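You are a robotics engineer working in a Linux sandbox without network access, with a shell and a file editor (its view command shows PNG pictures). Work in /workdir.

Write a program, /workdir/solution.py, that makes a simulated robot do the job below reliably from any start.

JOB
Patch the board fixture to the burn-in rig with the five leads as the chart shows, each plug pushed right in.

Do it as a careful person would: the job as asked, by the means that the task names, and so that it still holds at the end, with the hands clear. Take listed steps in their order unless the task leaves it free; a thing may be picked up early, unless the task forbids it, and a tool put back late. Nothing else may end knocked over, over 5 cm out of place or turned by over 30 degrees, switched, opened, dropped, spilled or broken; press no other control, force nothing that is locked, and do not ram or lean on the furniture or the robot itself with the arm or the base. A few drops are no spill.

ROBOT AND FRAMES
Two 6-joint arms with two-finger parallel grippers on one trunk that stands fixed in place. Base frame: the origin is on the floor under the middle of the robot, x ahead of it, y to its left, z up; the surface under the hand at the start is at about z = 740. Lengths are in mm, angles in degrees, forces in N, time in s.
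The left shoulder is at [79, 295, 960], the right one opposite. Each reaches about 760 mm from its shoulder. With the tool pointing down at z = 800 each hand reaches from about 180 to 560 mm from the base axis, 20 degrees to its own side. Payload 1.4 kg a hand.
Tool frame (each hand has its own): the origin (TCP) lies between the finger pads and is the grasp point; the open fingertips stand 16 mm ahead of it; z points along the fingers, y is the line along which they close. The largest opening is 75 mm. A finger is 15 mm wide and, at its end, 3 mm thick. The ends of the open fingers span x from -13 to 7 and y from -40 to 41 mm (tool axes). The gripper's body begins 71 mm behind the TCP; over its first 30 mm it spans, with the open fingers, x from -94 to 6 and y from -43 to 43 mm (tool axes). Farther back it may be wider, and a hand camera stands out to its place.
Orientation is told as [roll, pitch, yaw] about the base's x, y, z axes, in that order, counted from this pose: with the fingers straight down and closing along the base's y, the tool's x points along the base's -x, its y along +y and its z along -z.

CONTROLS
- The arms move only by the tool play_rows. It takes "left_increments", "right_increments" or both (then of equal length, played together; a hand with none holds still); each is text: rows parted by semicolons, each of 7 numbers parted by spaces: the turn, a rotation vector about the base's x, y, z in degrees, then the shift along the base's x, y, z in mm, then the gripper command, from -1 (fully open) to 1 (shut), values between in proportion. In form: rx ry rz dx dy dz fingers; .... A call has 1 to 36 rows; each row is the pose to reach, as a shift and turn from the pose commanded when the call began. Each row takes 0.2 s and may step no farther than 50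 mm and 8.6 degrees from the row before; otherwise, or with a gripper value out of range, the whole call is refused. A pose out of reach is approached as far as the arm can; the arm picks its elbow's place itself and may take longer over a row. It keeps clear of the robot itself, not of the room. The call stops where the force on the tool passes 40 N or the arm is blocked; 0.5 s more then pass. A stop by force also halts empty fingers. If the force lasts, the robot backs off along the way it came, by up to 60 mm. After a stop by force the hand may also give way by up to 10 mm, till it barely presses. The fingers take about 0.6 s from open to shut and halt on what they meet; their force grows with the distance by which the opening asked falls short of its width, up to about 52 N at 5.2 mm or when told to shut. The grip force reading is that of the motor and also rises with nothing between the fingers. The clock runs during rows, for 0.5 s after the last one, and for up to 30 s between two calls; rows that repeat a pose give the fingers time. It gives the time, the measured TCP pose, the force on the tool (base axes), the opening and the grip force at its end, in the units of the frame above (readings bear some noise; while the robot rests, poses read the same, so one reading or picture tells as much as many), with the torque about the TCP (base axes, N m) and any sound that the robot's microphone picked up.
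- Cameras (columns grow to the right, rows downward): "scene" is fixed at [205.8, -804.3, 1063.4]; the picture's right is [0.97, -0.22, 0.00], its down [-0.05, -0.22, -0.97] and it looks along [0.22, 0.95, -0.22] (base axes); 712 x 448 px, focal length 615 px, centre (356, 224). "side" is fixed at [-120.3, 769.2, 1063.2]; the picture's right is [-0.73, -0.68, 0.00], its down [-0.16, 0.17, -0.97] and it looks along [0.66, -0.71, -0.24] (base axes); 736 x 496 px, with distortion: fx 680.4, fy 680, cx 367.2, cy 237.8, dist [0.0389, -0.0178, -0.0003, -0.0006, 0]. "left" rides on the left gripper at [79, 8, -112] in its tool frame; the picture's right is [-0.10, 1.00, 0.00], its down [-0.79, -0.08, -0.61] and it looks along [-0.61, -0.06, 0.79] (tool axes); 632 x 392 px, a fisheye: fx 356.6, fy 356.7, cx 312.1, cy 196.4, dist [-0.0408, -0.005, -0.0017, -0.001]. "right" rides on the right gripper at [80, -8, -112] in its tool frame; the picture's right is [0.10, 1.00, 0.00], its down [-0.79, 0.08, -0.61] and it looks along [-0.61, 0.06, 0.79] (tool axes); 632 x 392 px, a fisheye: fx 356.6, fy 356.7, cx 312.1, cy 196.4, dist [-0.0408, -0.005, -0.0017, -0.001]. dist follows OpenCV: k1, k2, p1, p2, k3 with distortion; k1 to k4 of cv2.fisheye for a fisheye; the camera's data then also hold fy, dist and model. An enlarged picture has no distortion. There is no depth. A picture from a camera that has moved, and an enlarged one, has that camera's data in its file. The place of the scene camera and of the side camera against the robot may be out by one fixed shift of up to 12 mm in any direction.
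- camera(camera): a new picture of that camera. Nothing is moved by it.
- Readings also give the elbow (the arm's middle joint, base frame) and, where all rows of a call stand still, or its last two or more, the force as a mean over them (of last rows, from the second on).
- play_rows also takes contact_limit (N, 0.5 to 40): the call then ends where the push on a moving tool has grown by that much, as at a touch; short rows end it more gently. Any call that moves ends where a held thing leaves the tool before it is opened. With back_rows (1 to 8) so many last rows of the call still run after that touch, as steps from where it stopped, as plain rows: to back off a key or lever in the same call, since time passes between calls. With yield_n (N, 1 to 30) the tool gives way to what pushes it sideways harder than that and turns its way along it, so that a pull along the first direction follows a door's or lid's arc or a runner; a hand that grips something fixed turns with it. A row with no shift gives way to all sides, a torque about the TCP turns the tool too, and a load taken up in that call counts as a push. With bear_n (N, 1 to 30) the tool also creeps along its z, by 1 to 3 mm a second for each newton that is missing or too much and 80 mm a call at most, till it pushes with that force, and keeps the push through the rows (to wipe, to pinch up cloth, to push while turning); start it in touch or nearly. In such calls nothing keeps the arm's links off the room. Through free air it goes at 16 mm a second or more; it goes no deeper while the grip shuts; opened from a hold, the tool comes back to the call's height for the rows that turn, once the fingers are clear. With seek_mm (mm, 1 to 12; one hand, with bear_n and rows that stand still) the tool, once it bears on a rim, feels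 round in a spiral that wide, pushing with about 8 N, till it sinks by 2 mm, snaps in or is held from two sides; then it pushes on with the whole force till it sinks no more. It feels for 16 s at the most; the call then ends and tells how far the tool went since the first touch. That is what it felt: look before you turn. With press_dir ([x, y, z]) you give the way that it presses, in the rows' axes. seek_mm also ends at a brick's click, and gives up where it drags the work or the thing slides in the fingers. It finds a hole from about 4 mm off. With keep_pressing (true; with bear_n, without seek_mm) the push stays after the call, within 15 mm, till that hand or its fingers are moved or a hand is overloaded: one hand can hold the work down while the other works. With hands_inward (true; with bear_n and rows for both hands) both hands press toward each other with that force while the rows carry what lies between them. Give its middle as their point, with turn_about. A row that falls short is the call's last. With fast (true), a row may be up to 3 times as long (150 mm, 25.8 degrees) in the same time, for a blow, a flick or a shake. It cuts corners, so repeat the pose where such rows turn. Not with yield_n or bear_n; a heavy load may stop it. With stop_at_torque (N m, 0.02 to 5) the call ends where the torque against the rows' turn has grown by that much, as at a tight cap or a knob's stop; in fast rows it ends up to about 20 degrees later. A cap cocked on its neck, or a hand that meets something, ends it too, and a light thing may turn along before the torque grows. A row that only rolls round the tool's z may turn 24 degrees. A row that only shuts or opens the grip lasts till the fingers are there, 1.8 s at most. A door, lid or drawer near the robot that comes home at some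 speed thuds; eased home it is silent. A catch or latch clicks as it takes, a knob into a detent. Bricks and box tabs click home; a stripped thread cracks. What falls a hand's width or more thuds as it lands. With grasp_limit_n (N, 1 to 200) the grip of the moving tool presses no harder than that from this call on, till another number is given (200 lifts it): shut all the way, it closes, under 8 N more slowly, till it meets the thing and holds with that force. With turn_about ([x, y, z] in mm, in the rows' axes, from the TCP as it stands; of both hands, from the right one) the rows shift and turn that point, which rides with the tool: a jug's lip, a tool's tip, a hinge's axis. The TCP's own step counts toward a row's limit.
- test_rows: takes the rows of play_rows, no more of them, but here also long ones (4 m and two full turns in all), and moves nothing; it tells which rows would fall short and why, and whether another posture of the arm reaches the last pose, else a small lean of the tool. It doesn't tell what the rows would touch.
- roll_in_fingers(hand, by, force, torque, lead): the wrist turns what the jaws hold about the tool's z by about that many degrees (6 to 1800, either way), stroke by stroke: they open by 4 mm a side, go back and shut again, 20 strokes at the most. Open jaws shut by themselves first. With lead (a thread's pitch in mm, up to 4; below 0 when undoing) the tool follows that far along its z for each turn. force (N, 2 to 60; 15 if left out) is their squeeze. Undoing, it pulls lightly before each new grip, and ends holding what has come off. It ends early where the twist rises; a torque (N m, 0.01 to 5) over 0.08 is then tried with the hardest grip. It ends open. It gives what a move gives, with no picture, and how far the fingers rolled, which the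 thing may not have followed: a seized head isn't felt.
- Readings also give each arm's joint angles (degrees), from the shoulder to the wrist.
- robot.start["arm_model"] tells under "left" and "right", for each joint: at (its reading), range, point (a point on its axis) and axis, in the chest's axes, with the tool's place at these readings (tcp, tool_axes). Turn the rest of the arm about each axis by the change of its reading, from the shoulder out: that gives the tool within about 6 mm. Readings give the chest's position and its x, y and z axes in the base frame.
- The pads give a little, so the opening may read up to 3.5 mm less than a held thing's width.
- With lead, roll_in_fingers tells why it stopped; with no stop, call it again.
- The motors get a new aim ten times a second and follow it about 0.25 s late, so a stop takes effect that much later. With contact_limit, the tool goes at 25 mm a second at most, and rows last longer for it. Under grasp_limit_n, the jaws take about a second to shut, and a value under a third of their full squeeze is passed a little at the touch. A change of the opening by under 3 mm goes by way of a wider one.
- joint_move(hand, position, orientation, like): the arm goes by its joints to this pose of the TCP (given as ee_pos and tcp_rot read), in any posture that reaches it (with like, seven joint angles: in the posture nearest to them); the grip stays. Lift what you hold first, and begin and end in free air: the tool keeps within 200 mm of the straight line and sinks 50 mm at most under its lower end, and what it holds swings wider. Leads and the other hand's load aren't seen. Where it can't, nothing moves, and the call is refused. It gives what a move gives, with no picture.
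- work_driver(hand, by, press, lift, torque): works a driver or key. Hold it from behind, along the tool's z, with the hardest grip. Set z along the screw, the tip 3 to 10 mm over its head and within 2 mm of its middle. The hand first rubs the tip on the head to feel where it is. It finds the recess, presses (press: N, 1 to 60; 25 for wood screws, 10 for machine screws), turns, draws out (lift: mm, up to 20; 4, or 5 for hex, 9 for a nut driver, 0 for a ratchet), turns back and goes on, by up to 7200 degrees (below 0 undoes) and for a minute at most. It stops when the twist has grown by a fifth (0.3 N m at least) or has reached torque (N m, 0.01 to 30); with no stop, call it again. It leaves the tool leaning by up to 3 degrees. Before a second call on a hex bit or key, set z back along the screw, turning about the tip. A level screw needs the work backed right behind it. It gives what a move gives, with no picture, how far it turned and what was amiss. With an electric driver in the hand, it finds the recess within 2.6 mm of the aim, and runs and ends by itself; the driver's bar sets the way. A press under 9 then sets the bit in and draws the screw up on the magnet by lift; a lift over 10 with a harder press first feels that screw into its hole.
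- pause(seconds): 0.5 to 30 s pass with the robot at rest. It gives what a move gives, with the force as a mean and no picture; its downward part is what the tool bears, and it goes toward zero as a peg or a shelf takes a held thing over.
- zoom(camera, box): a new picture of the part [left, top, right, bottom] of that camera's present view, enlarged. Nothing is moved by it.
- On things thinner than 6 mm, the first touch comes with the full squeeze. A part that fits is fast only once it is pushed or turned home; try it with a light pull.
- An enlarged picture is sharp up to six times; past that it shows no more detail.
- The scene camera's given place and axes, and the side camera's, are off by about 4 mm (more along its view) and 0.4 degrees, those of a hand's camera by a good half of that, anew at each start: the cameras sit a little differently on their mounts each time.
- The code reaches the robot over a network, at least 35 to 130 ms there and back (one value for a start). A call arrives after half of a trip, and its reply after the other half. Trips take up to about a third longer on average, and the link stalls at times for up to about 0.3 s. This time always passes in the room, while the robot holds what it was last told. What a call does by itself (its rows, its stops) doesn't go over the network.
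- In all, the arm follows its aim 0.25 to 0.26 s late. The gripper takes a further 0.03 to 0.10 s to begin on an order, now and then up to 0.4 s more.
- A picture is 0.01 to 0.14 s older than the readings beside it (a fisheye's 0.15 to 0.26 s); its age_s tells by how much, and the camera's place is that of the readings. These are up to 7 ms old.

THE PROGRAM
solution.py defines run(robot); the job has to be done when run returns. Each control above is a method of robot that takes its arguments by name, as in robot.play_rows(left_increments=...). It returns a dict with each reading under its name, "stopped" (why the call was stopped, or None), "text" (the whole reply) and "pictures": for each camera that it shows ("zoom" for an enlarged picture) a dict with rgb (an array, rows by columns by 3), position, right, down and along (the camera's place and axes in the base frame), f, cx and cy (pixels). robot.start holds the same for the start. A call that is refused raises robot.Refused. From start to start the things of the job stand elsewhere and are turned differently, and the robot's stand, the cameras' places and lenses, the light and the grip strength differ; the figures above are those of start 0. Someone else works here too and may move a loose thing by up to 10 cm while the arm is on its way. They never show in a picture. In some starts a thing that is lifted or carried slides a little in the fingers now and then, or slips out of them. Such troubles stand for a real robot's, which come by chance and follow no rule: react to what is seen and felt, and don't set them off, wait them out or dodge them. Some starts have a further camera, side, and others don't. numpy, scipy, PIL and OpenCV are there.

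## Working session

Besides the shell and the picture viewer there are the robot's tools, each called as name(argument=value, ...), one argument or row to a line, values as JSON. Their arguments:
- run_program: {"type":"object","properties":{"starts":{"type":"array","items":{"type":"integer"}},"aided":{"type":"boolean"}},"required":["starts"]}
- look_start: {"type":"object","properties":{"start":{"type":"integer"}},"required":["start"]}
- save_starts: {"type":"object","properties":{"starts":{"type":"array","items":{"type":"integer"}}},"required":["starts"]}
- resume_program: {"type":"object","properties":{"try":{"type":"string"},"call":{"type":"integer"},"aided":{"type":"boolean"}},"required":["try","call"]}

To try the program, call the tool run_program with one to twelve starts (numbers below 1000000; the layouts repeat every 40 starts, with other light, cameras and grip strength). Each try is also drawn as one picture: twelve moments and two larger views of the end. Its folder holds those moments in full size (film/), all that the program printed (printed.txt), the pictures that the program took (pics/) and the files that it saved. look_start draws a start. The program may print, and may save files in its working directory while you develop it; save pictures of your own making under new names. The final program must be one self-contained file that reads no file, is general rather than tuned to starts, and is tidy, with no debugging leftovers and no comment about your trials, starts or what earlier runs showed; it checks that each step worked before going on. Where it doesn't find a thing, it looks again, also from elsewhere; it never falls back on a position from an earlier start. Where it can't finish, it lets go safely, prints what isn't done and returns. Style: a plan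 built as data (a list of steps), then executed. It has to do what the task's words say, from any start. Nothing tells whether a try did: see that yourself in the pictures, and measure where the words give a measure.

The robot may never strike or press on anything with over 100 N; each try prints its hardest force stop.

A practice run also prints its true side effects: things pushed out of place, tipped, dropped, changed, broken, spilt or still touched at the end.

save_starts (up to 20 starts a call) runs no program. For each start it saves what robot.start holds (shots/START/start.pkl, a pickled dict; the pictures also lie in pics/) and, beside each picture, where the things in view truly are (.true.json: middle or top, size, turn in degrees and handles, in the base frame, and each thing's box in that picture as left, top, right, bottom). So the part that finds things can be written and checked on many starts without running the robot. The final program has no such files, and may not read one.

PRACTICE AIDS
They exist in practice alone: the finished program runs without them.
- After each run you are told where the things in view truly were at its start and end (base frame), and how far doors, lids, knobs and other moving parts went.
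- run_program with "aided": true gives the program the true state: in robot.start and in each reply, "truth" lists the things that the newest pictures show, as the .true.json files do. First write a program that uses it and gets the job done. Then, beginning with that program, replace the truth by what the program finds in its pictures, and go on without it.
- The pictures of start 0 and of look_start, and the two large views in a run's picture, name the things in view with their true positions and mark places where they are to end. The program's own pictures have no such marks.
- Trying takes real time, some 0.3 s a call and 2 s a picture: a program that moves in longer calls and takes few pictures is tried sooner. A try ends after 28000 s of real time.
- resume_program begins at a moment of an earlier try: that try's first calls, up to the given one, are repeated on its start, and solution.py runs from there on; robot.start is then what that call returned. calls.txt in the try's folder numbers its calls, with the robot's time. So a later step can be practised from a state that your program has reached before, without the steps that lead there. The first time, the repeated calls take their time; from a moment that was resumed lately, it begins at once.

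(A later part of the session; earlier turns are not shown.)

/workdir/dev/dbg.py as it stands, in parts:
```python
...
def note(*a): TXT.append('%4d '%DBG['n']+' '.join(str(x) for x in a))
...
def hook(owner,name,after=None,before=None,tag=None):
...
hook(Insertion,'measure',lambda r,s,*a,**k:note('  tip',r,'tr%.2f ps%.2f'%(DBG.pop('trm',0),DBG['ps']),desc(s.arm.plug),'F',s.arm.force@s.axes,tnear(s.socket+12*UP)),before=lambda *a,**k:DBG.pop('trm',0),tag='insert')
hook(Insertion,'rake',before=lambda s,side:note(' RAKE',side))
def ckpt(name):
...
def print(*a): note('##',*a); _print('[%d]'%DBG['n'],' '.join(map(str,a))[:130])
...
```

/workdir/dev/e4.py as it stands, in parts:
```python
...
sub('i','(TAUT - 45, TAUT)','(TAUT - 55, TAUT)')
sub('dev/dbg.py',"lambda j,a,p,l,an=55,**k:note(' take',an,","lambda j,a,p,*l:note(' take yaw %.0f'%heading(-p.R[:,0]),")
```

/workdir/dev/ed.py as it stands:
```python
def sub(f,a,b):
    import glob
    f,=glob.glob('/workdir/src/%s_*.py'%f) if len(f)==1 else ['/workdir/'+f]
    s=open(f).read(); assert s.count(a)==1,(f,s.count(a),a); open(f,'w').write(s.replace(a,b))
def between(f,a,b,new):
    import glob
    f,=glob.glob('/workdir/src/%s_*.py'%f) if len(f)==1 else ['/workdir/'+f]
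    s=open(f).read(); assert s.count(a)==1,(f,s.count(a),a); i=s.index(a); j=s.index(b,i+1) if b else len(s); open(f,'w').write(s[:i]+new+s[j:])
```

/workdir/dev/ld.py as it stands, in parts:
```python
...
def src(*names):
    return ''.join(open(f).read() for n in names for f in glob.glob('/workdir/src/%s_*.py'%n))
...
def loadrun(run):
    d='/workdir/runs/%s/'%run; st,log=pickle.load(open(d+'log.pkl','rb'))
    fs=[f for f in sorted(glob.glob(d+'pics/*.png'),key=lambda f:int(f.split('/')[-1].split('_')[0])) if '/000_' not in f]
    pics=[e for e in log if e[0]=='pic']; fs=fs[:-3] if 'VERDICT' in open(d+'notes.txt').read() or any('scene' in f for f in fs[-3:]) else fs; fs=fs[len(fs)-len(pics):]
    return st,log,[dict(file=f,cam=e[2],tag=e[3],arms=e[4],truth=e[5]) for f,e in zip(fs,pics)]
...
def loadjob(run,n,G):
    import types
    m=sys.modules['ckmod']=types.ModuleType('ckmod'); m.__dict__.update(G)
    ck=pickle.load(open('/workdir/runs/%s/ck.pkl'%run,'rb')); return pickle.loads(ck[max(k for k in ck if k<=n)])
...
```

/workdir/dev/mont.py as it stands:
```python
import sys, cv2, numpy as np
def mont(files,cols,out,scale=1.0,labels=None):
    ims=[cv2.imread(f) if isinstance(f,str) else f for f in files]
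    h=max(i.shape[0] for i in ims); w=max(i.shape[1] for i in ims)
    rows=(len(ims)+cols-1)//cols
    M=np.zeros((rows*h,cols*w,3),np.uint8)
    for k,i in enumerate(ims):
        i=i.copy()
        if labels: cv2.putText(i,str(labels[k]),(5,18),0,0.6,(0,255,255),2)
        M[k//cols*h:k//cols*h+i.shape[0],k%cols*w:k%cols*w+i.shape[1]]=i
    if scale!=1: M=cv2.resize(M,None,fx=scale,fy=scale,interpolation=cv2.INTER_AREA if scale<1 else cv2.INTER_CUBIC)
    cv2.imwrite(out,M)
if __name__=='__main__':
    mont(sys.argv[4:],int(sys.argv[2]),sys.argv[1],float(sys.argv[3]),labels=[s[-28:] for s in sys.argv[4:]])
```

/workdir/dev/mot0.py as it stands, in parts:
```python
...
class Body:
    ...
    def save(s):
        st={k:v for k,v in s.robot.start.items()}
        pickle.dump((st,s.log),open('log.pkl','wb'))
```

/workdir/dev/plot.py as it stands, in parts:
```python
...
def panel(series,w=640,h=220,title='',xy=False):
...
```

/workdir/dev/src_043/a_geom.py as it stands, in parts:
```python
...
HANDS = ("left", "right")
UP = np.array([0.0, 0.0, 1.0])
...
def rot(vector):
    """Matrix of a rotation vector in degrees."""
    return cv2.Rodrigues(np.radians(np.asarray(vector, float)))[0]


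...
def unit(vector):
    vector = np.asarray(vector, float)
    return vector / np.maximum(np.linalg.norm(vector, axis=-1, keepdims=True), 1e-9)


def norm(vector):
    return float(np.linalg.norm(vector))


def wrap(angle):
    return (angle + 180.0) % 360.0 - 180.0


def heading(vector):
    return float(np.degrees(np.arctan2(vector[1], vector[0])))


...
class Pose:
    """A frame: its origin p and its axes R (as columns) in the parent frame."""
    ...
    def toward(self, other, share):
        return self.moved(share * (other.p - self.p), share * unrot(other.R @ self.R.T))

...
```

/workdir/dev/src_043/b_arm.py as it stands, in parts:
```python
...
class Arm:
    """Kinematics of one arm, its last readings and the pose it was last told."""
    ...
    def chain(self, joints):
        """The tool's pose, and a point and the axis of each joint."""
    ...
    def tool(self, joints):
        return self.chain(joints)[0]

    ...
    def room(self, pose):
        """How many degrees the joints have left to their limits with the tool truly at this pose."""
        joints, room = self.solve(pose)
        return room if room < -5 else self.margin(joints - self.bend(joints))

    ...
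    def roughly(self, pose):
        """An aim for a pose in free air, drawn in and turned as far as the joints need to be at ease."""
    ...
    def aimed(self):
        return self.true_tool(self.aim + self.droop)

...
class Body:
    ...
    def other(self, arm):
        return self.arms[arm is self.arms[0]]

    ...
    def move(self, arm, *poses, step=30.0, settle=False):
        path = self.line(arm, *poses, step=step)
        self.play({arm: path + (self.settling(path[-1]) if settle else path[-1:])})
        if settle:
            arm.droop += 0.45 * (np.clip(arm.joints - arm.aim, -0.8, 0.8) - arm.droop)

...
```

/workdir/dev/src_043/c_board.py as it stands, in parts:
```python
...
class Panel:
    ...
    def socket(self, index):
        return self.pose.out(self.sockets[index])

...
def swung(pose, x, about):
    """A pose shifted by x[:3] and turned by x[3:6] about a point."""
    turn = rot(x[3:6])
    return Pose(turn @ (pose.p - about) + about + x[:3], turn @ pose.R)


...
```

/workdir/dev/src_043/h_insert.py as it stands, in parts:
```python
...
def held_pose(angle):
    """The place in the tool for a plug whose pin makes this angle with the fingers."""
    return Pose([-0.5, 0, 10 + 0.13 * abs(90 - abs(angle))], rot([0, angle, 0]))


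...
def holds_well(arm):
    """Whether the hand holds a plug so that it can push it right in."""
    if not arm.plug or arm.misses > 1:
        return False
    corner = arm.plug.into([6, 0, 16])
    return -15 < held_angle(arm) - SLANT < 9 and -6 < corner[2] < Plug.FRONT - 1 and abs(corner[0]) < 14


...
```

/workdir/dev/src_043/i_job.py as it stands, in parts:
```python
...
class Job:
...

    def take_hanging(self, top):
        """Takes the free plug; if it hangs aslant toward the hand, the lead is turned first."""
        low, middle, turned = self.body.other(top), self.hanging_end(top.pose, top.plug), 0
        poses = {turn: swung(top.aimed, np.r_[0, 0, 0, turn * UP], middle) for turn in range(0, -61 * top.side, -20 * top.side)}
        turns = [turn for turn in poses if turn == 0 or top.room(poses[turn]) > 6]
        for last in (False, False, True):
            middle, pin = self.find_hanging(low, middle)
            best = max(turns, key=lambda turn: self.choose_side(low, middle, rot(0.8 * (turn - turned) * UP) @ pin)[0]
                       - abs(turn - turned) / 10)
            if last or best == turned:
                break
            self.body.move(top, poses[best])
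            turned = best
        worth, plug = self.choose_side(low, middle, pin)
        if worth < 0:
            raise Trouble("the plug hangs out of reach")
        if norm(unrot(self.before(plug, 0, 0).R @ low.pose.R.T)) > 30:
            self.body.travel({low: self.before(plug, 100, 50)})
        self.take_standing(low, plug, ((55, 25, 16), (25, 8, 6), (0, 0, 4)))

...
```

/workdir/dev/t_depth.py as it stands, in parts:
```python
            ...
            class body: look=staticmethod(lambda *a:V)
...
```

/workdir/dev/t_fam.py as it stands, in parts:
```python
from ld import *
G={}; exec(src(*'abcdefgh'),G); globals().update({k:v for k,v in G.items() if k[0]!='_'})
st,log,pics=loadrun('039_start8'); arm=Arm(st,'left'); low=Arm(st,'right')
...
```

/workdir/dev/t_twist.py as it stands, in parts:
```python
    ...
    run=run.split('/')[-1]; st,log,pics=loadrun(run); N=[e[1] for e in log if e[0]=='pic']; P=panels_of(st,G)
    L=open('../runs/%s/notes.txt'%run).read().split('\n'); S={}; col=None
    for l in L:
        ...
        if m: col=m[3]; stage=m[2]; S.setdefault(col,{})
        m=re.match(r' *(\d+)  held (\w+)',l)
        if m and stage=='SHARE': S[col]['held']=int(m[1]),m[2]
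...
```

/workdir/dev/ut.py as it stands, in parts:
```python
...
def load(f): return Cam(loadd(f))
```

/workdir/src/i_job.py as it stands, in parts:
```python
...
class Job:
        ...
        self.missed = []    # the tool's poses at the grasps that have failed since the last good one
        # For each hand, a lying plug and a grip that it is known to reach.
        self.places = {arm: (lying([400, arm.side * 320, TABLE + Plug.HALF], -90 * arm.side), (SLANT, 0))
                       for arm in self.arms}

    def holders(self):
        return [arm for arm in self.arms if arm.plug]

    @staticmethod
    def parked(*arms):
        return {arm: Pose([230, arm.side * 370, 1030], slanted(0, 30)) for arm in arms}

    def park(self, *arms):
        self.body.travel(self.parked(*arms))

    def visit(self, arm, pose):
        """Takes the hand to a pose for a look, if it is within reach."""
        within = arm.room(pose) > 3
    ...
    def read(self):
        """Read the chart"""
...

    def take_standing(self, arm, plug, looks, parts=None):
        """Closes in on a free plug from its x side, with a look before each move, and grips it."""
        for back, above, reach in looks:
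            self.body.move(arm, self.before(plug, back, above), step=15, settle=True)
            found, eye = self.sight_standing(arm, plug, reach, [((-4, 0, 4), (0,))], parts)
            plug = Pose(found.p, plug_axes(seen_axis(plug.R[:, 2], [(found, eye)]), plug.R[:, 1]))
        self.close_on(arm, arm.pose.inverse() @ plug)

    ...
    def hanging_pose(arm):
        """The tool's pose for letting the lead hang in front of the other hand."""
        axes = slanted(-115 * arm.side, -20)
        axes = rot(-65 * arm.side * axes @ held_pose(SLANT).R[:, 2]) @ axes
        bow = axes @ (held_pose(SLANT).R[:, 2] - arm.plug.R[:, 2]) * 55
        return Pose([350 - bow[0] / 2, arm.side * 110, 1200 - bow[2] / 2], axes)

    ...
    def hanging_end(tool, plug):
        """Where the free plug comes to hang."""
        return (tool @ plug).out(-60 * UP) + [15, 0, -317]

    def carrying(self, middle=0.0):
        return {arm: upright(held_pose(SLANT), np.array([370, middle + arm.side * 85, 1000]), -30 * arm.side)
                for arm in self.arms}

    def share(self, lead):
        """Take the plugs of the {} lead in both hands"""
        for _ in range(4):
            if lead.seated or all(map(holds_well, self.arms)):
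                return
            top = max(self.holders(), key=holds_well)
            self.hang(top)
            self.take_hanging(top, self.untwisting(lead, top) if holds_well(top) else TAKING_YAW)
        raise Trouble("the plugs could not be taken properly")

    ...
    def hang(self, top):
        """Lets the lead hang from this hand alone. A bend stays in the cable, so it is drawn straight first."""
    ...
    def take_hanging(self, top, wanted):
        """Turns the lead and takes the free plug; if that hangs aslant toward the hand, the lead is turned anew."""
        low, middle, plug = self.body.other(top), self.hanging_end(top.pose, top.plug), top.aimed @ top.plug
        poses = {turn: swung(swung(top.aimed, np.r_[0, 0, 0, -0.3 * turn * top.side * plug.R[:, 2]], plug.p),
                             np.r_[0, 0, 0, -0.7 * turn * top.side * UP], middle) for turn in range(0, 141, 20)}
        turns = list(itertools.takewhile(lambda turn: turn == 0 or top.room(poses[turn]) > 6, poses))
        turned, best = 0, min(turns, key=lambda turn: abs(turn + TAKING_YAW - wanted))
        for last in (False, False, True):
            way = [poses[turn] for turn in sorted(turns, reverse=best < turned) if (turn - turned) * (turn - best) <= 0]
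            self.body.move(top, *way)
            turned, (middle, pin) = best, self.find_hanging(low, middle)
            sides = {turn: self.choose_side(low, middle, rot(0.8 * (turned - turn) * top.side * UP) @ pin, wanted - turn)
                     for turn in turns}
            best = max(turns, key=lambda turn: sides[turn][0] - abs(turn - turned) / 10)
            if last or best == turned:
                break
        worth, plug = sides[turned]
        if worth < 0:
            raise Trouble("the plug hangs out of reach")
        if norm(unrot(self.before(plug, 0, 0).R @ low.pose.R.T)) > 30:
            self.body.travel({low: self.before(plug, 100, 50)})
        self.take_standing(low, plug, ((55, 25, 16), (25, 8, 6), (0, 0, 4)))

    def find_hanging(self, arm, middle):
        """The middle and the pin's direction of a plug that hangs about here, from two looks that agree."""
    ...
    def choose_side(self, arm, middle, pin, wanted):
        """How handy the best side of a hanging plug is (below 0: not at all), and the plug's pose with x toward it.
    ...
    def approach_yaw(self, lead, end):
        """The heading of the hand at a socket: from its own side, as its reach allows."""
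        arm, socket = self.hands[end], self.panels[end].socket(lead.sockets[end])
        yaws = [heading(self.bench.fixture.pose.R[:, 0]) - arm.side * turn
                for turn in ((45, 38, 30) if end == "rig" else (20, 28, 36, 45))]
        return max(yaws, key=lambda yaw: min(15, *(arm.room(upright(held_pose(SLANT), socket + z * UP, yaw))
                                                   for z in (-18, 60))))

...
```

```bash
cd /workdir/dev; cat > t_roll.py <<'E'
from ld import *
import re
G={}; exec(src(*'abcdefgh'),G); globals().update({k:v for k,v in G.items() if k[0]!='_'})
def carry(a,b):
    c=np.cross(a,b); return rot(unit(c)*np.degrees(np.arctan2(norm(c),a@b)))
first=True
for run in sys.argv[1:]:
    st,log,pics=loadrun(run); N=[e[1] for e in log if e[0]=='pic']
    L=open('../runs/%s/notes.txt'%run).read().split('\n')
    for k,l in enumerate(L):
        m=re.match(r' *(\d+)  held (\w+)',l)
        if m and 'standing' in L[k-1]:
            n,low=int(m[1]),m[2]; top='left' if low=='right' else 'right'; i=N.index(n); A=pics[i]['arms']
            if not A[top]['plug']: continue
            T=Pose(*A[top]['tool'])@Pose(*A[top]['plug']); B=Pose(*A[low]['tool'])
            y=carry(-T.R[:,2],-UP)@Pose(*A[top]['tool']).R[:,1]; c0=wrap(heading(y)-heading(B.R[:,1]))
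            out=[]
            for p in pics[i-3:i+1]:
                t=min([t for t in p['truth'] if 'plug' in t['name']],key=lambda t:norm(t['centre']-B.p)); out.append({k:v for k,v in t.items() if k not in('box','centre','size','name')})
            if first: print(t); first=False
            print(run,t['name'][:3],top,'c0 %.0f y %.0f low %.0f'%(c0,heading(y),heading(B.R[:,1])),[list(o.values()) for o in out[-2:]],'w',A[low]['width'])
E
python t_roll.py 039_start8 039_start40 039_start50 2>&1 | cut -c1-260
```

```text
{'name': 'white plug', 'centre': [358.0, -64.0, 879.0], 'size': [12.0, 12.0, 52.0], 'yaw': -55.0, 'tilt': 1, 'foot_top_z': [853.0, 906.0]}
039_start8 whi right c0 -126 y -91 low 35 [[-74.0, 3, [853.0, 906.0]], [-55.0, 1, [853.0, 906.0]]] w 11.1
039_start8 yel left c0 124 y -91 low 145 [[-94.0, 3, [860.0, 912.0]], [-96.0, 2, [860.0, 913.0]]] w 14.9
039_start8 blu left c0 124 y -91 low 145 [[-129.0, 3, [860.0, 913.0]], [-126.0, 3, [860.0, 913.0]]] w 10.9
039_start8 blu right c0 -124 y -90 low 34 [[131.0, 18, [866.0, 920.0]], [121.0, 18, [866.0, 919.0]]] w 11.1
039_start8 bla left c0 125 y -90 low 145 [[-109.0, 6, [856.0, 910.0]], [-127.0, 6, [857.0, 910.0]]] w 11.1
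039_start8 red right c0 -125 y -90 low 35 [[-50.0, 3, [859.0, 912.0]], [-60.0, 3, [859.0, 912.0]]] w 11.1
039_start40 whi right c0 -126 y -91 low 35 [[-53.0, 3, [857.0, 910.0]], [-57.0, 3, [857.0, 910.0]]] w 10.9
039_start40 yel left c0 125 y -91 low 145 [[154.0, 0, [863.0, 915.0]], [143.0, 2, [863.0, 915.0]]] w 10.9
039_start40 blu left c0 127 y -88 low 145 [[-132.0, 3, [858.0, 911.0]], [-128.0, 3, [858.0, 911.0]]] w 10.9
039_start40 bla left c0 127 y -89 low 145 [[-111.0, 3, [853.0, 906.0]], [-124.0, 4, [854.0, 906.0]]] w 11.1
039_start40 red right c0 -125 y -90 low 35 [[-53.0, 3, [865.0, 918.0]], [-60.0, 3, [865.0, 917.0]]] w 11.1
039_start50 whi right c0 -125 y -90 low 35 [[-49.0, 3, [857.0, 909.0]], [-56.0, 3, [857.0, 909.0]]] w 11.2
039_start50 yel left c0 125 y -90 low 145 [[-125.0, 3, [857.0, 910.0]], [-122.0, 3, [857.0, 910.0]]] w 11.2
039_start50 blu left c0 123 y -92 low 145 [[-102.0, 2, [859.0, 911.0]], [-125.0, 2, [859.0, 911.0]]] w 11.2
039_start50 bla left c0 125 y -90 low 145 [[-127.0, 3, [854.0, 907.0]], [-122.0, 3, [854.0, 907.0]]] w 11.2
039_start50 red right c0 -126 y -90 low 35 [[-87.0, 1, [853.0, 905.0]], [-85.0, 2, [853.0, 906.0]]] w 15.2
```

```bash
cd /workdir/dev; sed -i 's/pics\[i-3:i+1\]/pics[i-5:i+1]/; s/\[list(o.values()) for o in out\[-2:\]\]/[int(o["yaw"]) for o in out],[o["tilt"] for o in out]/; s/print(t); //' t_roll.py; python t_roll.py 039_start8 039_start40 039_start50 039_start15 2>&1 | cut -c1-200
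```

```text
039_start8 whi right c0 -126 y -91 low 35 [-74, -74, -74, -74, -74, -55] [3, 3, 3, 3, 3, 1] w 11.1
039_start8 yel left c0 124 y -91 low 145 [-94, -94, -94, -94, -94, -96] [3, 3, 3, 3, 3, 2] w 14.9
039_start8 blu left c0 124 y -91 low 145 [-129, -129, -129, -129, -129, -126] [3, 3, 3, 3, 3, 3] w 10.9
039_start8 blu right c0 -124 y -90 low 34 [131, 131, 131, 131, 131, 121] [18, 18, 18, 18, 18, 18] w 11.1
039_start8 bla left c0 125 y -90 low 145 [-109, -109, -109, -109, -109, -127] [6, 6, 6, 6, 6, 6] w 11.1
039_start8 red right c0 -125 y -90 low 35 [-50, -50, -50, -50, -50, -60] [3, 3, 3, 3, 3, 3] w 11.1
039_start40 whi right c0 -126 y -91 low 35 [-53, -53, -53, -53, -53, -57] [3, 3, 3, 3, 3, 3] w 10.9
039_start40 yel left c0 125 y -91 low 145 [154, 154, 154, 154, 154, 143] [0, 0, 0, 0, 0, 2] w 10.9
039_start40 blu left c0 127 y -88 low 145 [-132, -132, -132, -132, -132, -128] [3, 3, 3, 3, 3, 3] w 10.9
039_start40 bla left c0 127 y -89 low 145 [-111, -111, -111, -111, -111, -124] [3, 3, 3, 3, 3, 4] w 11.1
039_start40 red right c0 -125 y -90 low 35 [-53, -53, -53, -53, -53, -60] [3, 3, 3, 3, 3, 3] w 11.1
039_start50 whi right c0 -125 y -90 low 35 [-49, -49, -49, -49, -49, -56] [3, 3, 3, 3, 3, 3] w 11.2
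039_start50 yel left c0 125 y -90 low 145 [-125, -125, -125, -125, -125, -122] [3, 3, 3, 3, 3, 3] w 11.2
039_start50 blu left c0 123 y -92 low 145 [-101, -102, -102, -102, -102, -125] [2, 2, 2, 2, 2, 2] w 11.2
039_start50 bla left c0 125 y -90 low 145 [-127, -127, -127, -127, -127, -122] [3, 3, 3, 3, 3, 3] w 11.2
039_start50 red right c0 -126 y -90 low 35 [-88, -87, -87, -87, -87, -85] [1, 1, 1, 1, 1, 2] w 15.2
039_start15 red right c0 -126 y -91 low 35 [-82, -82, -82, -82, -82, -79] [3, 3, 3, 3, 3, 3] w 14.6
039_start15 bla left c0 124 y -91 low 145 [-120, -120, -120, -120, -120, -123] [3, 3, 3, 3, 3, 3] w 11.0
039_start15 blu left c0 125 y -90 low 145 [-131, -131, -131, -131, -131, -123] [3, 3, 3, 3, 3, 3] w 11.0
039_start15 yel right c0 -161 y -126 low 35 [131, 131, 131, 131, 131, 124] [2, 2, 2, 2, 2, 2] w 11.0
039_start15 yel left c0 124 y -90 low 146 [-161, -161, -161, -161, -161, -161] [15, 15, 15, 15, 15, 15] w 15.6
039_start15 whi right c0 -125 y -90 low 35 [-63, -63, -63, -63, -63, -56] [3, 3, 3, 3, 3, 2] w 11.3
039_start15 whi left c0 -146 y -13 low 134 [46, 46, 46, 46, 46, 46] [0, 0, 0, 0, 0, 0] w 11.0
039_start15 whi right c0 -126 y -90 low 36 [-68, -68, -68, -68, -68, -54] [18, 18, 18, 18, 18, 19] w 11.0
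```

```bash
cd /workdir/dev; cp src_043/i_job.py ../src/; cat > /tmp/e.py <<'E'
import sys; sys.path.insert(0,'/workdir/dev')
from ed import *
sub('i','''            self.hang(top)
            self.take_hanging(top)
''','''            self.hang(top)
            self.take_hanging(top, holds_well(top) and self.twist(lead, top) > 45)
''')
sub('i','''    @staticmethod
    def facing(point, yaw):''','''    def twist(self, lead, top):
        """The twist that the lead will have in its sockets if it is taken as it hangs from this hand."""
        rig, fixture = (panel.socket(lead.sockets[end]) for end, panel in self.panels.items())
        return 90 - top.side * (2 * heading(rig - fixture) - sum(self.approach_yaw(lead, end) for end in self.panels))

    @staticmethod
    def facing(point, yaw):''')
between('i','    def take_hanging(self, top):','        if worth < 0:','''    def take_hanging(self, top, untwist):
        """Takes the free plug. The lead is turned first if the plug hangs aslant toward the hand,
        or to untwist it by one flat of the plug: a twisted lead would curl down onto the free sockets."""
        low, middle, plug = self.body.other(top), self.hanging_end(top.pose, top.plug), top.aimed @ top.plug
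        poses = {turn: swung(swung(top.aimed, np.r_[0, 0, 0, -0.3 * turn * top.side * plug.R[:, 2]], plug.p),
                             np.r_[0, 0, 0, -0.7 * turn * top.side * UP], middle) for turn in range(0, 141, 20)}
        turns = list(itertools.takewhile(lambda turn: turn == 0 or top.room(poses[turn]) > 6, poses))
        turned, best = 0, turns[-1] if untwist else 0
        for last in (False, False, True):
            if best != turned:
                way = [turn for turn in sorted(turns, reverse=best < turned) if (turn - turned) * (turn - best) <= 0]
                self.body.move(top, *(poses[turn] for turn in way))
            turned, (middle, pin) = best, self.find_hanging(low, middle)
            sides = {turn: self.choose_side(low, middle, rot(0.8 * (turned - turn) * top.side * UP) @ pin) for turn in turns}
            best = max(turns, key=lambda turn: sides[turn][0] - abs(turn - turned) / 10)
            if last or best == turned:
                break
        worth, plug = sides[turned]
''')
sub('dev/dbg.py',"hook(Insertion,'rake'","hook(Job,'twist',lambda r,j,l,t:note(' twist',t.name,'%.0f'%r))\nhook(Insertion,'rake'")
E
python /tmp/e.py; cat > t_turn.py <<'E'
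from ld import *
G={}; exec(src(*'abcdefghi'),G); globals().update({k:v for k,v in G.items() if k[0]!='_'})
for run,n in (('039_start8',77),('039_start15',400),('039_start40',400),('039_start54',300)):
  j=loadjob(run,n,G)
  for top in j.arms:
    for ang in (55,90,-90):
        top.plug=held_pose(ang); top.droop*=0; h=j.hanging_pose(top); top.aim=top.joints=top.roughly(h); middle=j.hanging_end(top.pose,top.plug); plug=top.aimed@top.plug
        poses = {turn: swung(swung(top.aimed, np.r_[0, 0, 0, -0.3 * turn * top.side * plug.R[:, 2]], plug.p),
                             np.r_[0, 0, 0, -0.7 * turn * top.side * UP], middle) for turn in range(0, 141, 20)}
        out=[int(top.room(p)) for p in poses.values()]
        if ang==55:
            c=j.carrying()[top]; out.append([int(min(top.room(poses[t].toward(c,s)) for s in np.linspace(0,1,15))) for t in (0,60,100,140)]); out.append(poses[140].p); out.append([int(j.twist(l,top)) for l in j.leads])
        print(run,top.name,ang,*out)
E
python t_turn.py
```

```text
039_start8 left 55 22 47 43 38 36 39 31 16 [22, 38, 39, 16] [ 403.05   56.35 1191.56] [132, 138, -11, 26, 34]
039_start8 left 90 16 45 35 26 24 27 20 -10
039_start8 left -90 18 21 19 13 2 -12 -28 -47
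039_start8 right 55 18 44 41 36 35 37 33 18 [18, 36, 37, 18] [ 403.07  -56.23 1191.59] [47, 41, 191, 153, 145]
039_start8 right 90 13 43 33 24 22 25 22 -10
039_start8 right -90 14 18 15 9 0 -12 -28 -47
039_start15 left 55 17 43 47 42 41 43 34 19 [17, 42, 43, 19] [ 403.08   56.22 1191.6 ] [84, 76, 38, 188, 182]
039_start15 left 90 11 42 39 31 28 31 23 -10
039_start15 left -90 13 17 14 8 -1 -12 -28 -47
039_start15 right 55 20 44 41 36 35 37 34 19 [20, 36, 37, 19] [ 403.06  -56.29 1191.57] [95, 103, 141, -8, -2]
039_start15 right 90 15 42 33 25 22 26 23 -10
039_start15 right -90 16 20 18 11 1 -12 -28 -47
039_start40 left 55 21 43 44 39 38 40 34 20 [21, 39, 40, 20] [ 403.05   56.31 1191.54] [132, 138, -11, 26, 34]
039_start40 left 90 16 42 36 28 25 28 23 -10
039_start40 left -90 18 21 19 13 2 -12 -28 -47
039_start40 right 55 18 44 40 34 33 36 34 19 [18, 34, 36, 19] [ 403.07  -56.25 1191.59] [47, 41, 191, 153, 145]
039_start40 right 90 13 42 32 23 21 24 23 -10
039_start40 right -90 14 18 16 9 0 -12 -28 -47
039_start54 left 55 19 44 43 37 36 39 33 18 [19, 37, 39, 18] [ 403.06   56.27 1191.59] [132, 138, -11, 26, 34]
039_start54 left 90 13 43 35 26 24 27 22 -10
039_start54 left -90 15 18 16 10 0 -12 -28 -47
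039_start54 right 55 20 46 41 35 34 37 32 17 [20, 35, 37, 17] [ 403.05  -56.31 1191.57] [47, 41, 191, 153, 145]
039_start54 right 90 15 44 32 24 21 25 21 -10
039_start54 right -90 17 20 18 11 1 -12 -28 -47
```

```bash
cd /workdir; sed -i 's/self.twist(lead, top) > 45/self.twist(lead, top) > 40/' src/i_job.py; awk '$1>=135 && $1<=250' runs/039_start40/notes.txt | cut -c1-190; awk '$1>=495 && $1<=535' runs/039_start40/notes.txt | cut -c1-190
```

```text
 135   STOP None [('heard', 'snap')]
 137   tip [ -0.6  -0.1 -14.5] tr0.56 ps0.90 [ 0.2 -0.  15.5] a55 s-0 r-1 F [-2.6  0.  10.4] T:whi [ -3.9 -11.1   0.8] t1
 142 FETCH yellow
 145  lying 14 [235.6 229.6 740.9] -63 dip-0 q1.56 sh0.86 sc0.70 T:yel [ 2.4 -7.6  5.1] t90
 146  lying 14 [274.  250.9 737.4] -63 dip-0 q1.54 sh0.82 sc0.72 T:yel [ 4.  -9.9  8.6] t90
 146  grasp left [274.  250.9 737.4] (55.0, 0)
 149  lying 14 [267.4 248.7 736.5] -63 dip-0 q1.64 sh0.85 sc0.79 T:yel [10.6 -7.7  9.5] t90
 150  lying 14 [227.7 228.  735.9] -62 dip-0 q1.69 sh0.90 sc0.79 T:yel [10.3 -6.  10.1] t90
 150  grasp left [267.4 248.7 736.5] (55.0, 0)
 151   STOP None [('left hand out of reach, approached as far as the arm can', "row 2 (row 2: the arm would meet the robot's body; short by 18.0 mm and 0.0 degrees)")]
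 151 ## Pick up the yellow lead: left hand out of reach, approached as far as the arm can
 151 RECOVER
 152   STOP None [('left hand out of reach, approached as far as the arm can', "row 1 (row 1: the arm would meet the robot's body; short by 9.0 mm and 0.0 degrees)")]
 154   STOP None [('left hand out of reach, approached as far as the arm can', "row 3 (row 3: the arm would meet the robot's body; short by 6.0 mm and 2.0 degrees)")]
 154 FETCH yellow
 157  lying 14 [235.8 231.  740.6] -62 dip0 q1.53 sh0.84 sc0.69 T:yel [ 2.2 -9.   5.4] t90
 158  lying 14 [274.  252.6 736.9] -63 dip0 q1.56 sh0.82 sc0.74 T:yel [  4.  -11.6   9.1] t90
 158  grasp left [235.8 231.  740.6] (55.0, -16)
 161  lying 14 [226.8 226.8 735.8] -63 dip-0 q1.72 sh0.91 sc0.81 T:yel [11.2 -4.8 10.2] t90
 162  lying 14 [266.7 247.6 736.9] -63 dip-0 q1.72 sh0.94 sc0.79 T:yel [11.3 -6.6  9.1] t90
 162  grasp left [226.8 226.8 735.8] (55.0, -16)
 163   STOP None [('left hand out of reach, approached as far as the arm can', "row 1 (row 1: the arm would meet the robot's body; short by 13.0 mm and 0.0 degrees)")]
 163 ## Pick up the yellow lead: left hand out of reach, approached as far as the arm can
 163 RECOVER
 168 FETCH yellow
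 171  lying 14 [273.7 251.2 736.8] -63 dip0 q1.62 sh0.87 sc0.75 T:yel [  4.3 -10.2   9.2] t90
 172  lying 14 [235.2 229.9 740. ] -63 dip-0 q1.56 sh0.86 sc0.70 T:yel [ 2.8 -7.9  6. ] t90
 172  grasp left [273.7 251.2 736.8] (55.0, 0)
 175  lying 14 [267.3 249.1 738. ] -62 dip-0 q1.72 sh0.96 sc0.75 T:yel [10.7 -8.1  8. ] t90
 176  lying 14 [227.8 227.9 735.6] -62 dip-0 q1.73 sh0.92 sc0.80 T:yel [10.2 -5.9 10.4] t90
 176  grasp left [267.3 249.1 738. ] (55.0, 0)
 177   STOP None [('left hand out of reach, approached as far as the arm can', "row 2 (row 2: the arm would meet the robot's body; short by 26.0 mm and 0.0 degrees)")]
 177 ## Pick up the yellow lead: left hand out of reach, approached as far as the arm can
 177 RECOVER
 178   STOP None [('left hand out of reach, approached as far as the arm can', "row 1 (row 1: the arm would meet the robot's body; short by 10.0 mm and 0.0 degrees)")]
 180   STOP None [('left hand out of reach, approached as far as the arm can', "row 3 (row 3: the arm would meet the robot's body; short by 6.0 mm and 2.0 degrees)")]
 180 FETCH yellow
 183  lying 14 [234.8 232.1 736.8] -62 dip0 q1.56 sh0.85 sc0.71 T:yel [  3.2 -10.1   9.2] t90
 184  lying 14 [274.3 252.7 737.2] -62 dip0 q1.58 sh0.82 sc0.76 T:yel [  3.7 -11.7   8.8] t90
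 184  grasp left [234.8 232.1 736.8] (55.0, -16)
 187  lying 14 [266.5 247.5 736.9] -63 dip-0 q1.69 sh0.91 sc0.78 T:yel [11.5 -6.5  9.1] t90
 188  lying 14 [226.8 226.9 736.3] -62 dip-0 q1.67 sh0.90 sc0.77 T:yel [11.2 -4.9  9.7] t90
 188  grasp left [226.8 226.9 736.3] (55.0, -16)
 189   STOP None [('left hand out of reach, approached as far as the arm can', "row 1 (row 1: the arm would meet the robot's body; short by 14.0 mm and 0.0 degrees)")]
 189 ## Pick up the yellow lead: left hand out of reach, approached as far as the arm can
 189 RECOVER
 194 FETCH yellow
 197  lying 14 [273.6 251.1 737. ] -63 dip0 q1.60 sh0.87 sc0.73 T:yel [  4.4 -10.1   9. ] t90
 198  lying 14 [234.  230.7 736.8] -63 dip0 q1.55 sh0.86 sc0.69 T:yel [ 4.  -8.7  9.2] t90
 198  grasp left [273.6 251.1 737. ] (55.0, 0)
 201  lying 14 [267.4 248.4 735.6] -62 dip-0 q1.48 sh0.68 sc0.80 T:yel [10.6 -7.4 10.4] t90
 202  lying 14 [227.8 227.8 735.4] -63 dip-0 q1.72 sh0.91 sc0.81 T:yel [10.2 -5.8 10.6] t90
 202  grasp left [267.4 248.4 735.6] (55.0, 0)
 203   STOP None [('left hand out of reach, approached as far as the arm can', "row 1 (row 1: the arm would meet the robot's body; short by 5.0 mm and 0.0 degrees)")]
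 203 ## Pick up the yellow lead: left hand out of reach, approached as far as the arm can
 203 RECOVER
 204   STOP None [('left hand out of reach, approached as far as the arm can', "row 1 (row 1: the arm would meet the robot's body; short by 10.0 mm and 0.0 degrees)")]
 206   STOP None [('left hand out of reach, approached as far as the arm can', "row 3 (row 3: the arm would meet the robot's body; short by 6.0 mm and 2.0 degrees)")]
 206 FETCH yellow
 209  lying 14 [274.2 251.7 738.2] -63 dip0 q1.57 sh0.84 sc0.73 T:yel [  3.8 -10.7   7.8] t90
 210  lying 14 [234.5 231.7 736.4] -63 dip-0 q1.57 sh0.85 sc0.72 T:yel [ 3.5 -9.7  9.6] t90
 210  grasp left [234.5 231.7 736.4] (-90, 0)
 213  lying 14 [273.8 247.5 743. ] -63 dip-0 q1.49 sh0.80 sc0.70 T:yel [ 4.2 -6.5  3. ] t90
 214  lying 14 [234.4 227.8 744.2] -63 dip-0 q1.56 sh0.85 sc0.71 T:yel [ 3.6 -5.8  1.8] t90
 214  grasp left [234.4 227.8 744.2] (-90, 0)
 217  lying 22 [233.3 227.4 744.4] -63 dip-0 q1.40 sh0.71 sc0.69 T:yel [ 4.7 -5.4  1.6] t90
 219  lying 7 [232.9 227.3 745.2] -63 dip-0 q1.36 sh0.71 sc0.65 T:yel [ 5.1 -5.3  0.8] t90
 222  held left 10.9 [-0.6  0.5 12. ] a-90 s0 r0 from [-1.5  0.1 11.5] a-90 s0 r0 sh0.58 sc0.52
 223  tow [232.9 227.3 745.2] -63 -> [300.  300.  745.2] -60
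 232  lying 14 [306.1 298.1 739.5] -45 dip-0 q1.44 sh0.73 sc0.71 T:yel [  4.9 -10.1   6.5] t89
 233  lying 14 [269.1 269.  741.4] -76 dip-0 q1.50 sh0.82 sc0.68 T:yel [ 3.9 -8.   4.6] t90
 233  grasp left [269.1 269.  741.4] (55.0, 0)
 236  lying 14 [260.5 267.6 737.3] -76 dip-0 q1.70 sh0.94 sc0.76 T:yel [12.5 -6.6  8.7] t90
 237  lying 14 [297.9 296.1 739.3] -45 dip-0 q1.56 sh0.77 sc0.79 T:yel [13.1 -8.1  6.7] t89
 237  grasp left [260.5 267.6 737.3] (55.0, 0)
 240  lying 22 [260.6 266.7 739.1] -76 dip-0 q1.54 sh0.77 sc0.77 T:yel [12.4 -5.7  6.9] t90
 242  lying 7 [261.2 266.8 742.1] -76 dip-0 q1.60 sh0.76 sc0.84 T:yel [11.8 -5.8  3.9] t90
 245  held left 10.9 [-3.4 -0.  16.9] a54 s0 r-0 from [-2.5  2.5 16.5] a54 s0 r-1 sh0.75 sc0.76
 247 SHARE yellow
 247 HANG
 502  lying 14 [252.7 -99.5 734.6] 87 dip0 q1.68 sh0.89 sc0.79 T:red [-2.7 -5.5 11.4] t90
 503  lying 14 [ 333.5 -144.   737.8] 69 dip0 q1.60 sh0.86 sc0.74 T:red [-5.5 -7.   8.2] t90
 503  grasp right [252.7 -99.5 734.6] (55.0, 0)
 506  lying 14 [255.1 -98.6 740.1] 87 dip-0 q1.58 sh0.82 sc0.76 T:red [-5.1 -6.4  5.9] t90
 507  lying 14 [ 336.7 -141.9  735.4] 69 dip0 q1.58 sh0.81 sc0.77 T:red [-8.7 -9.1 10.6] t90
 507  grasp right [255.1 -98.6 740.1] (55.0, 0)
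 510  lying 22 [254.7 -97.7 741.7] 87 dip-0 q1.61 sh0.82 sc0.79 T:red [-4.7 -7.3  4.3] t90
 512  lying 7 [254.9 -96.7 742.9] 87 dip-0 q1.74 sh0.89 sc0.85 T:red [-4.9 -8.3  3.1] t90
 513   STOP stopped in row 15 (right hand): the force on the tool passed its limit at 40 N (the readings are from after the stop); the commanded pose is now the measured one []
 513 ## Pick up the red lead: stopped in row 15 (right hand): the force on the tool passed its limit at 40 N (the readings are from after the stop); the commanded pose is now the measured on
 513 RECOVER
 518 FETCH red
 523  lying 14 [ 334.1 -143.8  737.8] 69 dip-0 q1.61 sh0.85 sc0.76 T:red [-6.1 -7.2  8.2] t90
 524  lying 14 [254.5 -99.7 739.4] 87 dip-0 q1.69 sh0.92 sc0.76 T:red [-4.5 -5.3  6.6] t90
 524  grasp left [ 334.1 -143.8  737.8] (90, -8)
 528  lying 14 [ 259.4 -104.3  744.1] 87 dip0 q1.61 sh0.84 sc0.77 T:red [-9.4 -0.7  1.9] t90
 529  lying 14 [ 339.7 -149.5  744.1] 69 dip0 q1.43 sh0.75 sc0.68 T:red [-11.7  -1.5   1.9] t90
 529  grasp left [ 339.7 -149.5  744.1] (105, 0)
 532  lying 22 [ 337.2 -148.6  748.4] 68 dip-0 q1.33 sh0.65 sc0.69 T:red [-9.2 -2.4 -2.4] t90
 534  lying 7 [ 337.5 -148.2  749. ] 68 dip0 q1.23 sh0.49 sc0.65 T:red [-9.5 -2.8 -3. ] t90
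```

```bash
cd /workdir/dev; cat > t_body.py <<'E'
from ld import *
import os
G={}; exec(src(*'abcdefghi'),G); globals().update({k:v for k,v in G.items() if k[0]!='_'})
np.set_printoptions(precision=0,suppress=True,linewidth=200)
ok=[]
for f in sorted(glob.glob('../runs/0[234]*/log.pkl')):
    st,log=pickle.load(open(f,'rb')); run=f.split('/')[2]
    if 'arm_model' not in st: continue
    A={h:Arm(st,h) for h in HANDS}; last=-9
    for n,e in enumerate(log):
        if e[0]!='move': continue
        r=e[2]
        for h in HANDS:
            q=np.array(r[h+'_joint angles'])[Arm.REAL_JOINTS]
            key=[k for k in r if k.startswith(h) and 'out of reach' in k]
            t,P,ax=A[h].chain(q); m=np.array([1,A[h].side,1])
            if key:
                if n-last>4: print(run,n+1,h,q,'tcp',t.p*m,'wrist',P[4]*m,'j4',P[3]*m,r[key[0]][13:75])
                last=n
            else: ok.append(np.r_[q,t.p*m,P[4]*m,P[3]*m])
ok=np.array(ok); np.save('/tmp/ok.npy',ok); print(len(ok)); print(ok[np.argsort(-ok[:,2])[:60:6]])
st,log=pickle.load(open('../runs/039_start40/log.pkl','rb'))
for n in (511,513): print({k:v for k,v in log[n-1][2].items() if k.startswith('right')})
E
python t_body.py
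```

```text
030_start10 265 right [-18. -28. 169. -10.  59. -25.] tcp [310. 306. 860.] wrist [ 229.  354. 1020.] j4 [ 152.  329. 1039.]  the arm would meet the robot's body; short by 13.0 mm and 0.0
030_start10 472 right [ 59.  19.  96.  36. 102. -16.] tcp [320. -44. 936.] wrist [ 278.  -62. 1116.] j4 [ 242.   -2. 1162.] 3: the arm would meet the other arm; short by 9.0 mm and 4.0 d
030_start6 203 right [-17. -23. 170. -18.  61. -17.] tcp [316. 307. 854.] wrist [ 234.  355. 1013.] j4 [ 156.  330. 1030.]  the arm would meet the robot's body; short by 9.0 mm and 0.0 
030_start6 391 right [-12.  73.  20.  80.  59.  85.] tcp [614. 296. 894.] wrist [ 615.  422. 1019.] j4 [ 567.  412. 1087.]  joint 4 at its end (1 is at the shoulder); short by 12.0 mm a
030_start6 429 right [-11.  58.  24.  81.  62.  86.] tcp [ 606.  286. 1000.] wrist [ 588.  400. 1134.] j4 [ 529.  389. 1193.]  joint 4 at its end (1 is at the shoulder); short by 11.0 mm a
030_start6 445 right [-11.  55.  26.  81.  62.  86.] tcp [ 602.  286. 1020.] wrist [ 579.  401. 1152.] j4 [ 520.  390. 1210.]  joint 4 at its end (1 is at the shoulder); short by 11.0 mm a
030_start6 457 right [  9.  26.  51.  86.  77. 103.] tcp [ 477.  151. 1098.] wrist [ 474.  233. 1252.] j4 [ 415.  243. 1311.]  joint 4 at its end (1 is at the shoulder); short by 24.0 mm a
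030_start6 466 right [ 5. 35. 39. 84. 76. 98.] tcp [ 531.  175. 1093.] wrist [ 513.  260. 1246.] j4 [ 450.  265. 1300.]  joint 4 at its end (1 is at the shoulder); short by 28.0 mm a
030_start6 474 right [  8.  36.  34.  84.  70. 116.] tcp [ 540.  136. 1129.] wrist [ 508.  235. 1266.] j4 [ 440.  245. 1314.]  joint 6 at its end (1 is at the shoulder); short by 10.0 mm a
030_start6 483 right [  8.  31.  66.  58.  69. 117.] tcp [ 556.  131. 1028.] wrist [ 530.  233. 1164.] j4 [ 463.  243. 1215.]  joint 6 at its end (1 is at the shoulder); short by 7.0 mm an
030_start6 494 right [  3.  39.  28.  79.  67. 115.] tcp [ 574.  172. 1152.] wrist [ 520.  276. 1278.] j4 [ 446.  280. 1318.]  joint 6 at its end (1 is at the shoulder); short by 3.0 mm an
030_start6 500 right [  3.  40.  22.  79.  66. 117.] tcp [ 581.  172. 1177.] wrist [ 516.  278. 1295.] j4 [ 439.  281. 1328.]  joint 6 at its end (1 is at the shoulder); short by 18.0 mm a
030_start6 507 right [  5.  29.  70.  47.  65. 117.] tcp [ 585.  151. 1050.] wrist [ 534.  261. 1172.] j4 [ 459.  267. 1211.]  joint 6 at its end (1 is at the shoulder); short by 11.0 mm a
030_start6 514 right [ -2.  42.  20.  81.  63. 112.] tcp [ 585.  205. 1167.] wrist [ 523.  315. 1285.] j4 [ 447.  312. 1321.]  joint 4 at its end (1 is at the shoulder); short by 22.0 mm a
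030_start6 529 right [ -2.  34.  54.  56.  60. 117.] tcp [ 606.  196. 1101.] wrist [ 546.  313. 1212.] j4 [ 470.  311. 1248.]  joint 6 at its end (1 is at the shoulder); short by 12.0 mm a
030_start6 538 right [ -6.  44.  20.  76.  58. 113.] tcp [ 603.  228. 1178.] wrist [ 531.  346. 1282.] j4 [ 454.  338. 1313.]  the arm can't take that pose from this posture; short by 10.0
030_start6 546 right [ -5.  39.  32.  71.  56. 116.] tcp [ 601.  223. 1162.] wrist [ 534.  343. 1265.] j4 [ 458.  336. 1299.]  joint 6 at its end (1 is at the shoulder); short by 14.0 mm a
030_start6 555 right [ -5.  35.  57.  49.  54. 117.] tcp [ 619.  220. 1096.] wrist [ 553.  343. 1195.] j4 [ 476.  336. 1228.]  joint 6 at its end (1 is at the shoulder); short by 11.0 mm a
030_start6 564 right [ -8.  46.  20.  74.  53. 113.] tcp [ 614.  249. 1171.] wrist [ 541.  372. 1268.] j4 [ 464.  360. 1299.]  the arm can't take that pose from this posture; short by 11.0Traceback (most recent call last):
  File "/workdir/dev/t_body.py", line 9, in <module>
    A={h:Arm(st,h) for h in HANDS}; last=-9
         ~~~^^^^^^
  File "<string>", line 183, in __init__
KeyError: 'left'
```

```bash
cd /workdir/dev; sed -i "s/if 'arm_model' not in st: continue/if 'left' not in st['pictures'] or 'right' not in st['pictures'] or 'arm_model' not in st: continue/; s/if n-last>4: print/if n-last>4 and 'meet' in r[key[0]]: print/" t_body.py; python t_body.py | cut -c1-330
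```

```text
030_start10 265 right [-18. -28. 169. -10.  59. -25.] tcp [310. 306. 860.] wrist [ 229.  354. 1020.] j4 [ 152.  329. 1039.]  the arm would meet the robot's body; short by 13.0 mm and 0.0
030_start10 472 right [ 59.  19.  96.  36. 102. -16.] tcp [320. -44. 936.] wrist [ 278.  -62. 1116.] j4 [ 242.   -2. 1162.] 3: the arm would meet the other arm; short by 9.0 mm and 4.0 d
030_start6 203 right [-17. -23. 170. -18.  61. -17.] tcp [316. 307. 854.] wrist [ 234.  355. 1013.] j4 [ 156.  330. 1030.]  the arm would meet the robot's body; short by 9.0 mm and 0.0 
039_start40 151 left [-43.   4. 151.  37.  58.  70.] tcp [248. 306. 841.] wrist [222. 449. 947.] j4 [ 204.  432. 1028.]  the arm would meet the robot's body; short by 18.0 mm and 0.0
039_start40 163 left [-41.   9. 143.  51.  62.  74.] tcp [241. 302. 853.] wrist [240. 454. 948.] j4 [ 235.  450. 1032.]  the arm would meet the robot's body; short by 13.0 mm and 0.0
039_start40 177 left [-43.   1. 150.  39.  58.  69.] tcp [249. 307. 850.] wrist [220. 450. 956.] j4 [ 203.  433. 1036.]  the arm would meet the robot's body; short by 26.0 mm and 0.0
039_start40 189 left [-41.   9. 143.  52.  62.  74.] tcp [241. 304. 853.] wrist [239. 456. 949.] j4 [ 235.  452. 1032.]  the arm would meet the robot's body; short by 14.0 mm and 0.0
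039_start40 203 left [-43.   1. 150.  40.  58.  70.] tcp [247. 304. 852.] wrist [221. 448. 957.] j4 [ 203.  432. 1037.]  the arm would meet the robot's body; short by 5.0 mm and 0.0 
16046
[[ -11.   -5.  174.  -42.   63.  -20.  327.  291.  822.  242.  336.  980.  160.  320.  993.]
 [  -8.   16.  171.  -55.   68.  -14.  336.  286.  779.  264.  329.  945.  183.  317.  964.]
 [  -8.   16.  170.  -55.   68.  -17.  341.  287.  782.  267.  328.  946.  186.  317.  964.]
 [  -6.   16.  169.  -60.   70.  -18.  362.  287.  796.  273.  322.  955.  190.  313.  965.]
 [  -6.   16.  169.  -59.   70.  -18.  360.  288.  791.  274.  323.  952.  192.  314.  964.]
 [  32.   -7.  160.  -30.   98.    6.  347.  146.  861.  259.  178. 1022.  188.  222. 1030.]
 [  32.   -7.  160.  -30.   98.    6.  347.  145.  861.  259.  178. 1022.  188.  221. 1030.]
 [  32.   -8.  160.  -29.   98.    6.  347.  145.  862.  259.  176. 1023.  188.  220. 1031.]
 [  32.   -8.  160.  -29.   99.    7.  348.  144.  863.  259.  176. 1023.  188.  220. 1031.]
 [  32.   -7.  160.  -29.   98.    7.  347.  144.  862.  260.  176. 1023.  189.  220. 1031.]]
{'right_ee_pos': [249.5, -113.7, 769.5], 'right_tcp_rot': [-1.5, 34.9, -91.0], 'right_ft_force': [0.7, 0.0, -0.8], 'right_wrist_torque': [0.03, -0.05, -0.01], 'right_width': 30.0, 'right_grasp_force': 0.0, 'right_joint angles': [16.0, 24.9, 0.0, 156.2, -10.9, 56.3, 109.5], 'right_elbow': [186.0, -264.1, 1200.0], "right joints al
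{'right_ee_pos': [247.9, -113.1, 753.4], 'right_tcp_rot': [-1.6, 34.7, -91.3], 'right_ft_force': [-1.2, -0.7, 2.1], 'right_wrist_torque': [-0.07, -0.09, -0.05], 'right_width': 29.8, 'right_grasp_force': 0.2, 'right_joint angles': [16.5, 30.2, 0.0, 156.3, -16.7, 56.6, 110.3], 'right_elbow': [207.2, -256.9, 1187.9], "right joints 
```

```bash
cd /workdir/dev; cat > /tmp/t.py <<'E'
from ld import *
G={}; exec(src(*'abcdefghi'),G); globals().update({k:v for k,v in G.items() if k[0]!='_'})
np.set_printoptions(precision=0,suppress=True,linewidth=200)
ok=np.load('/tmp/ok.npy'); q=np.array([-43,4,151,37,58,70])
print('wrist'); print(ok[np.argsort(np.linalg.norm(ok[:,3:6]-q[3:],axis=1))[:40:5],:9])
print('arm'); print(ok[np.argsort(np.linalg.norm(ok[:,:3]-q[:3],axis=1))[:40:5],:9])
st,log=pickle.load(open('../runs/039_start40/log.pkl','rb')); a=Arm(st,'left')
for n in (148,151,163,177,212,216,221,235,239):
    r=log[n-1][2]; 
    if log[n-1][0]!='move': print(n,'pic'); continue
    q=np.array(r['left_joint angles'])[Arm.REAL_JOINTS]; t,P,ax=a.chain(q); aim=log[n-1][1]['left']
    print(n,q,'aim',aim,a.tool(aim).p,'tcp',t.p,'cam',(t@a.mount).p,'top',t.out([-94,0,-90]),'elbow',P[2],r['left_elbow'])
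print(a.points, [k for k in st if 'pict' not in k][:40]); print(st['arm_model']['left'].keys())
E
python /tmp/t.py 2>&1 | cut -c1-250 || true; cp /tmp/t.py t_tmp.py; python t_tmp.py | cut -c1-250
```

```text
Traceback (most recent call last):
  File "/tmp/t.py", line 1, in <module>
    from ld import *
ModuleNotFoundError: No module named 'ld'
wrist
[[-22.  41. 115.  37.  58.  70. 375. 292. 776.]
 [-43.   1. 150.  39.  58.  69. 249. 308. 850.]
 [-22.  45. 115.  33.  58.  70. 375. 291. 753.]
 [-10.  51. 101.  39.  56.  74. 422. 234. 755.]
 [-10.  51. 101.  39.  56.  74. 423. 233. 757.]
 [-10.  48. 102.  41.  56.  74. 422. 233. 771.]
 [-18.  48. 102.  38.  56.  77. 434. 284. 772.]
 [-11.  54.  95.  44.  55.  70. 430. 242. 759.]]
arm
[[-43.   4. 151.  36.  58.  69. 249. 309. 840.]
 [-42.  -2. 148.  45.  58.  71. 253. 308. 869.]
 [-47.   8. 136.  63.  63.  68. 238. 325. 885.]
 [-37.  22. 149.  24.  58.  77. 258. 295. 790.]
 [-40.  24. 144.  30.  60.  58. 255. 313. 791.]
 [-22.  -2. 144.  49.  55.  66. 254. 240. 887.]
 [-29.  24. 149.  17.  57.  70. 269. 271. 780.]
 [-27.  26. 154.  13.  55.  64. 237. 247. 772.]]
148 pic
151 [-43.   4. 151.  37.  58.  70.] aim [-44.   8. 154.  30.  57.  69.] [245. 304. 822.] tcp [248. 306. 841.] cam [244. 299. 979.] top [193. 422. 864.] elbow [  87.  324. 1223.] [87.0, 324.9, 1224.1]
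163 [-41.   9. 143.  51.  62.  74.] aim [-42.  16. 149.  40.  62.  72.] [225. 294. 817.] tcp [241. 302. 853.] cam [269. 310. 988.] top [191. 420. 876.] elbow [ 108.  341. 1220.] [107.1, 340.8, 1220.9]
177 [-43.   1. 150.  39.  58.  69.] aim [-44.   8. 154.  30.  57.  69.] [245. 305. 824.] tcp [249. 307. 850.] cam [243. 300. 987.] top [193. 423. 872.] elbow [  80.  318. 1224.] [79.0, 318.1, 1224.0]
212 pic
216 [ 32.   7. 142.  29.  90. -33.] aim [ 32.   7. 142.  29.  91. -32.] [241. 216. 800.] tcp [241. 217. 799.] cam [212. 294. 909.] top [279. 133. 890.] elbow [ 106.  272. 1222.] [106.0, 272.0, 1222.0]
221 [ 32.  17. 146.  16.  90. -32.] aim [ 33.  17. 146.  16.  91. -31.] [239. 215. 756.] tcp [240. 217. 756.] cam [209. 292. 867.] top [278. 132. 848.] elbow [ 142.  248. 1213.] [141.9, 248.9, 1213.0]
235 pic
239 [-40.  24. 144.  30.  60.  58.] aim [-39.  24. 143.  30.  60.  58.] [256. 313. 792.] tcp [255. 313. 791.] cam [248. 307. 928.] top [229. 438. 814.] elbow [ 158.  380. 1202.] [157.0, 380.0, 1201.9]
[[  60.  300.  919.]
 [  80.  298.  960.]
 [  82.  297. 1224.]
 [ 332.  269. 1216.]
 [ 372.  265. 1143.]
 [ 333.  270. 1107.]] ['stopped', 'text', 'clock', 'left_ee_pos', 'left_tcp_rot', 'left_ft_force', 'left_wrist_torque', 'left_width', 'left_grasp_force', 'left_joint angles', 'left_elbow', 'right_ee_pos', 'right_tcp_rot', 'right_ft_force', 'right_wri
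dict_keys(['at', 'range', 'point', 'axis', 'slides', 'tcp', 'tool_axes'])
```

```bash
cd /workdir; python -c "
import cv2,numpy as np
a=cv2.imread('start0/pics/000_scene.png');b=cv2.imread('start0/pics/000_side.png');cv2.imwrite('pics/m.png',np.hstack([a,b[:448]]))"
```

```text
(no output)
```

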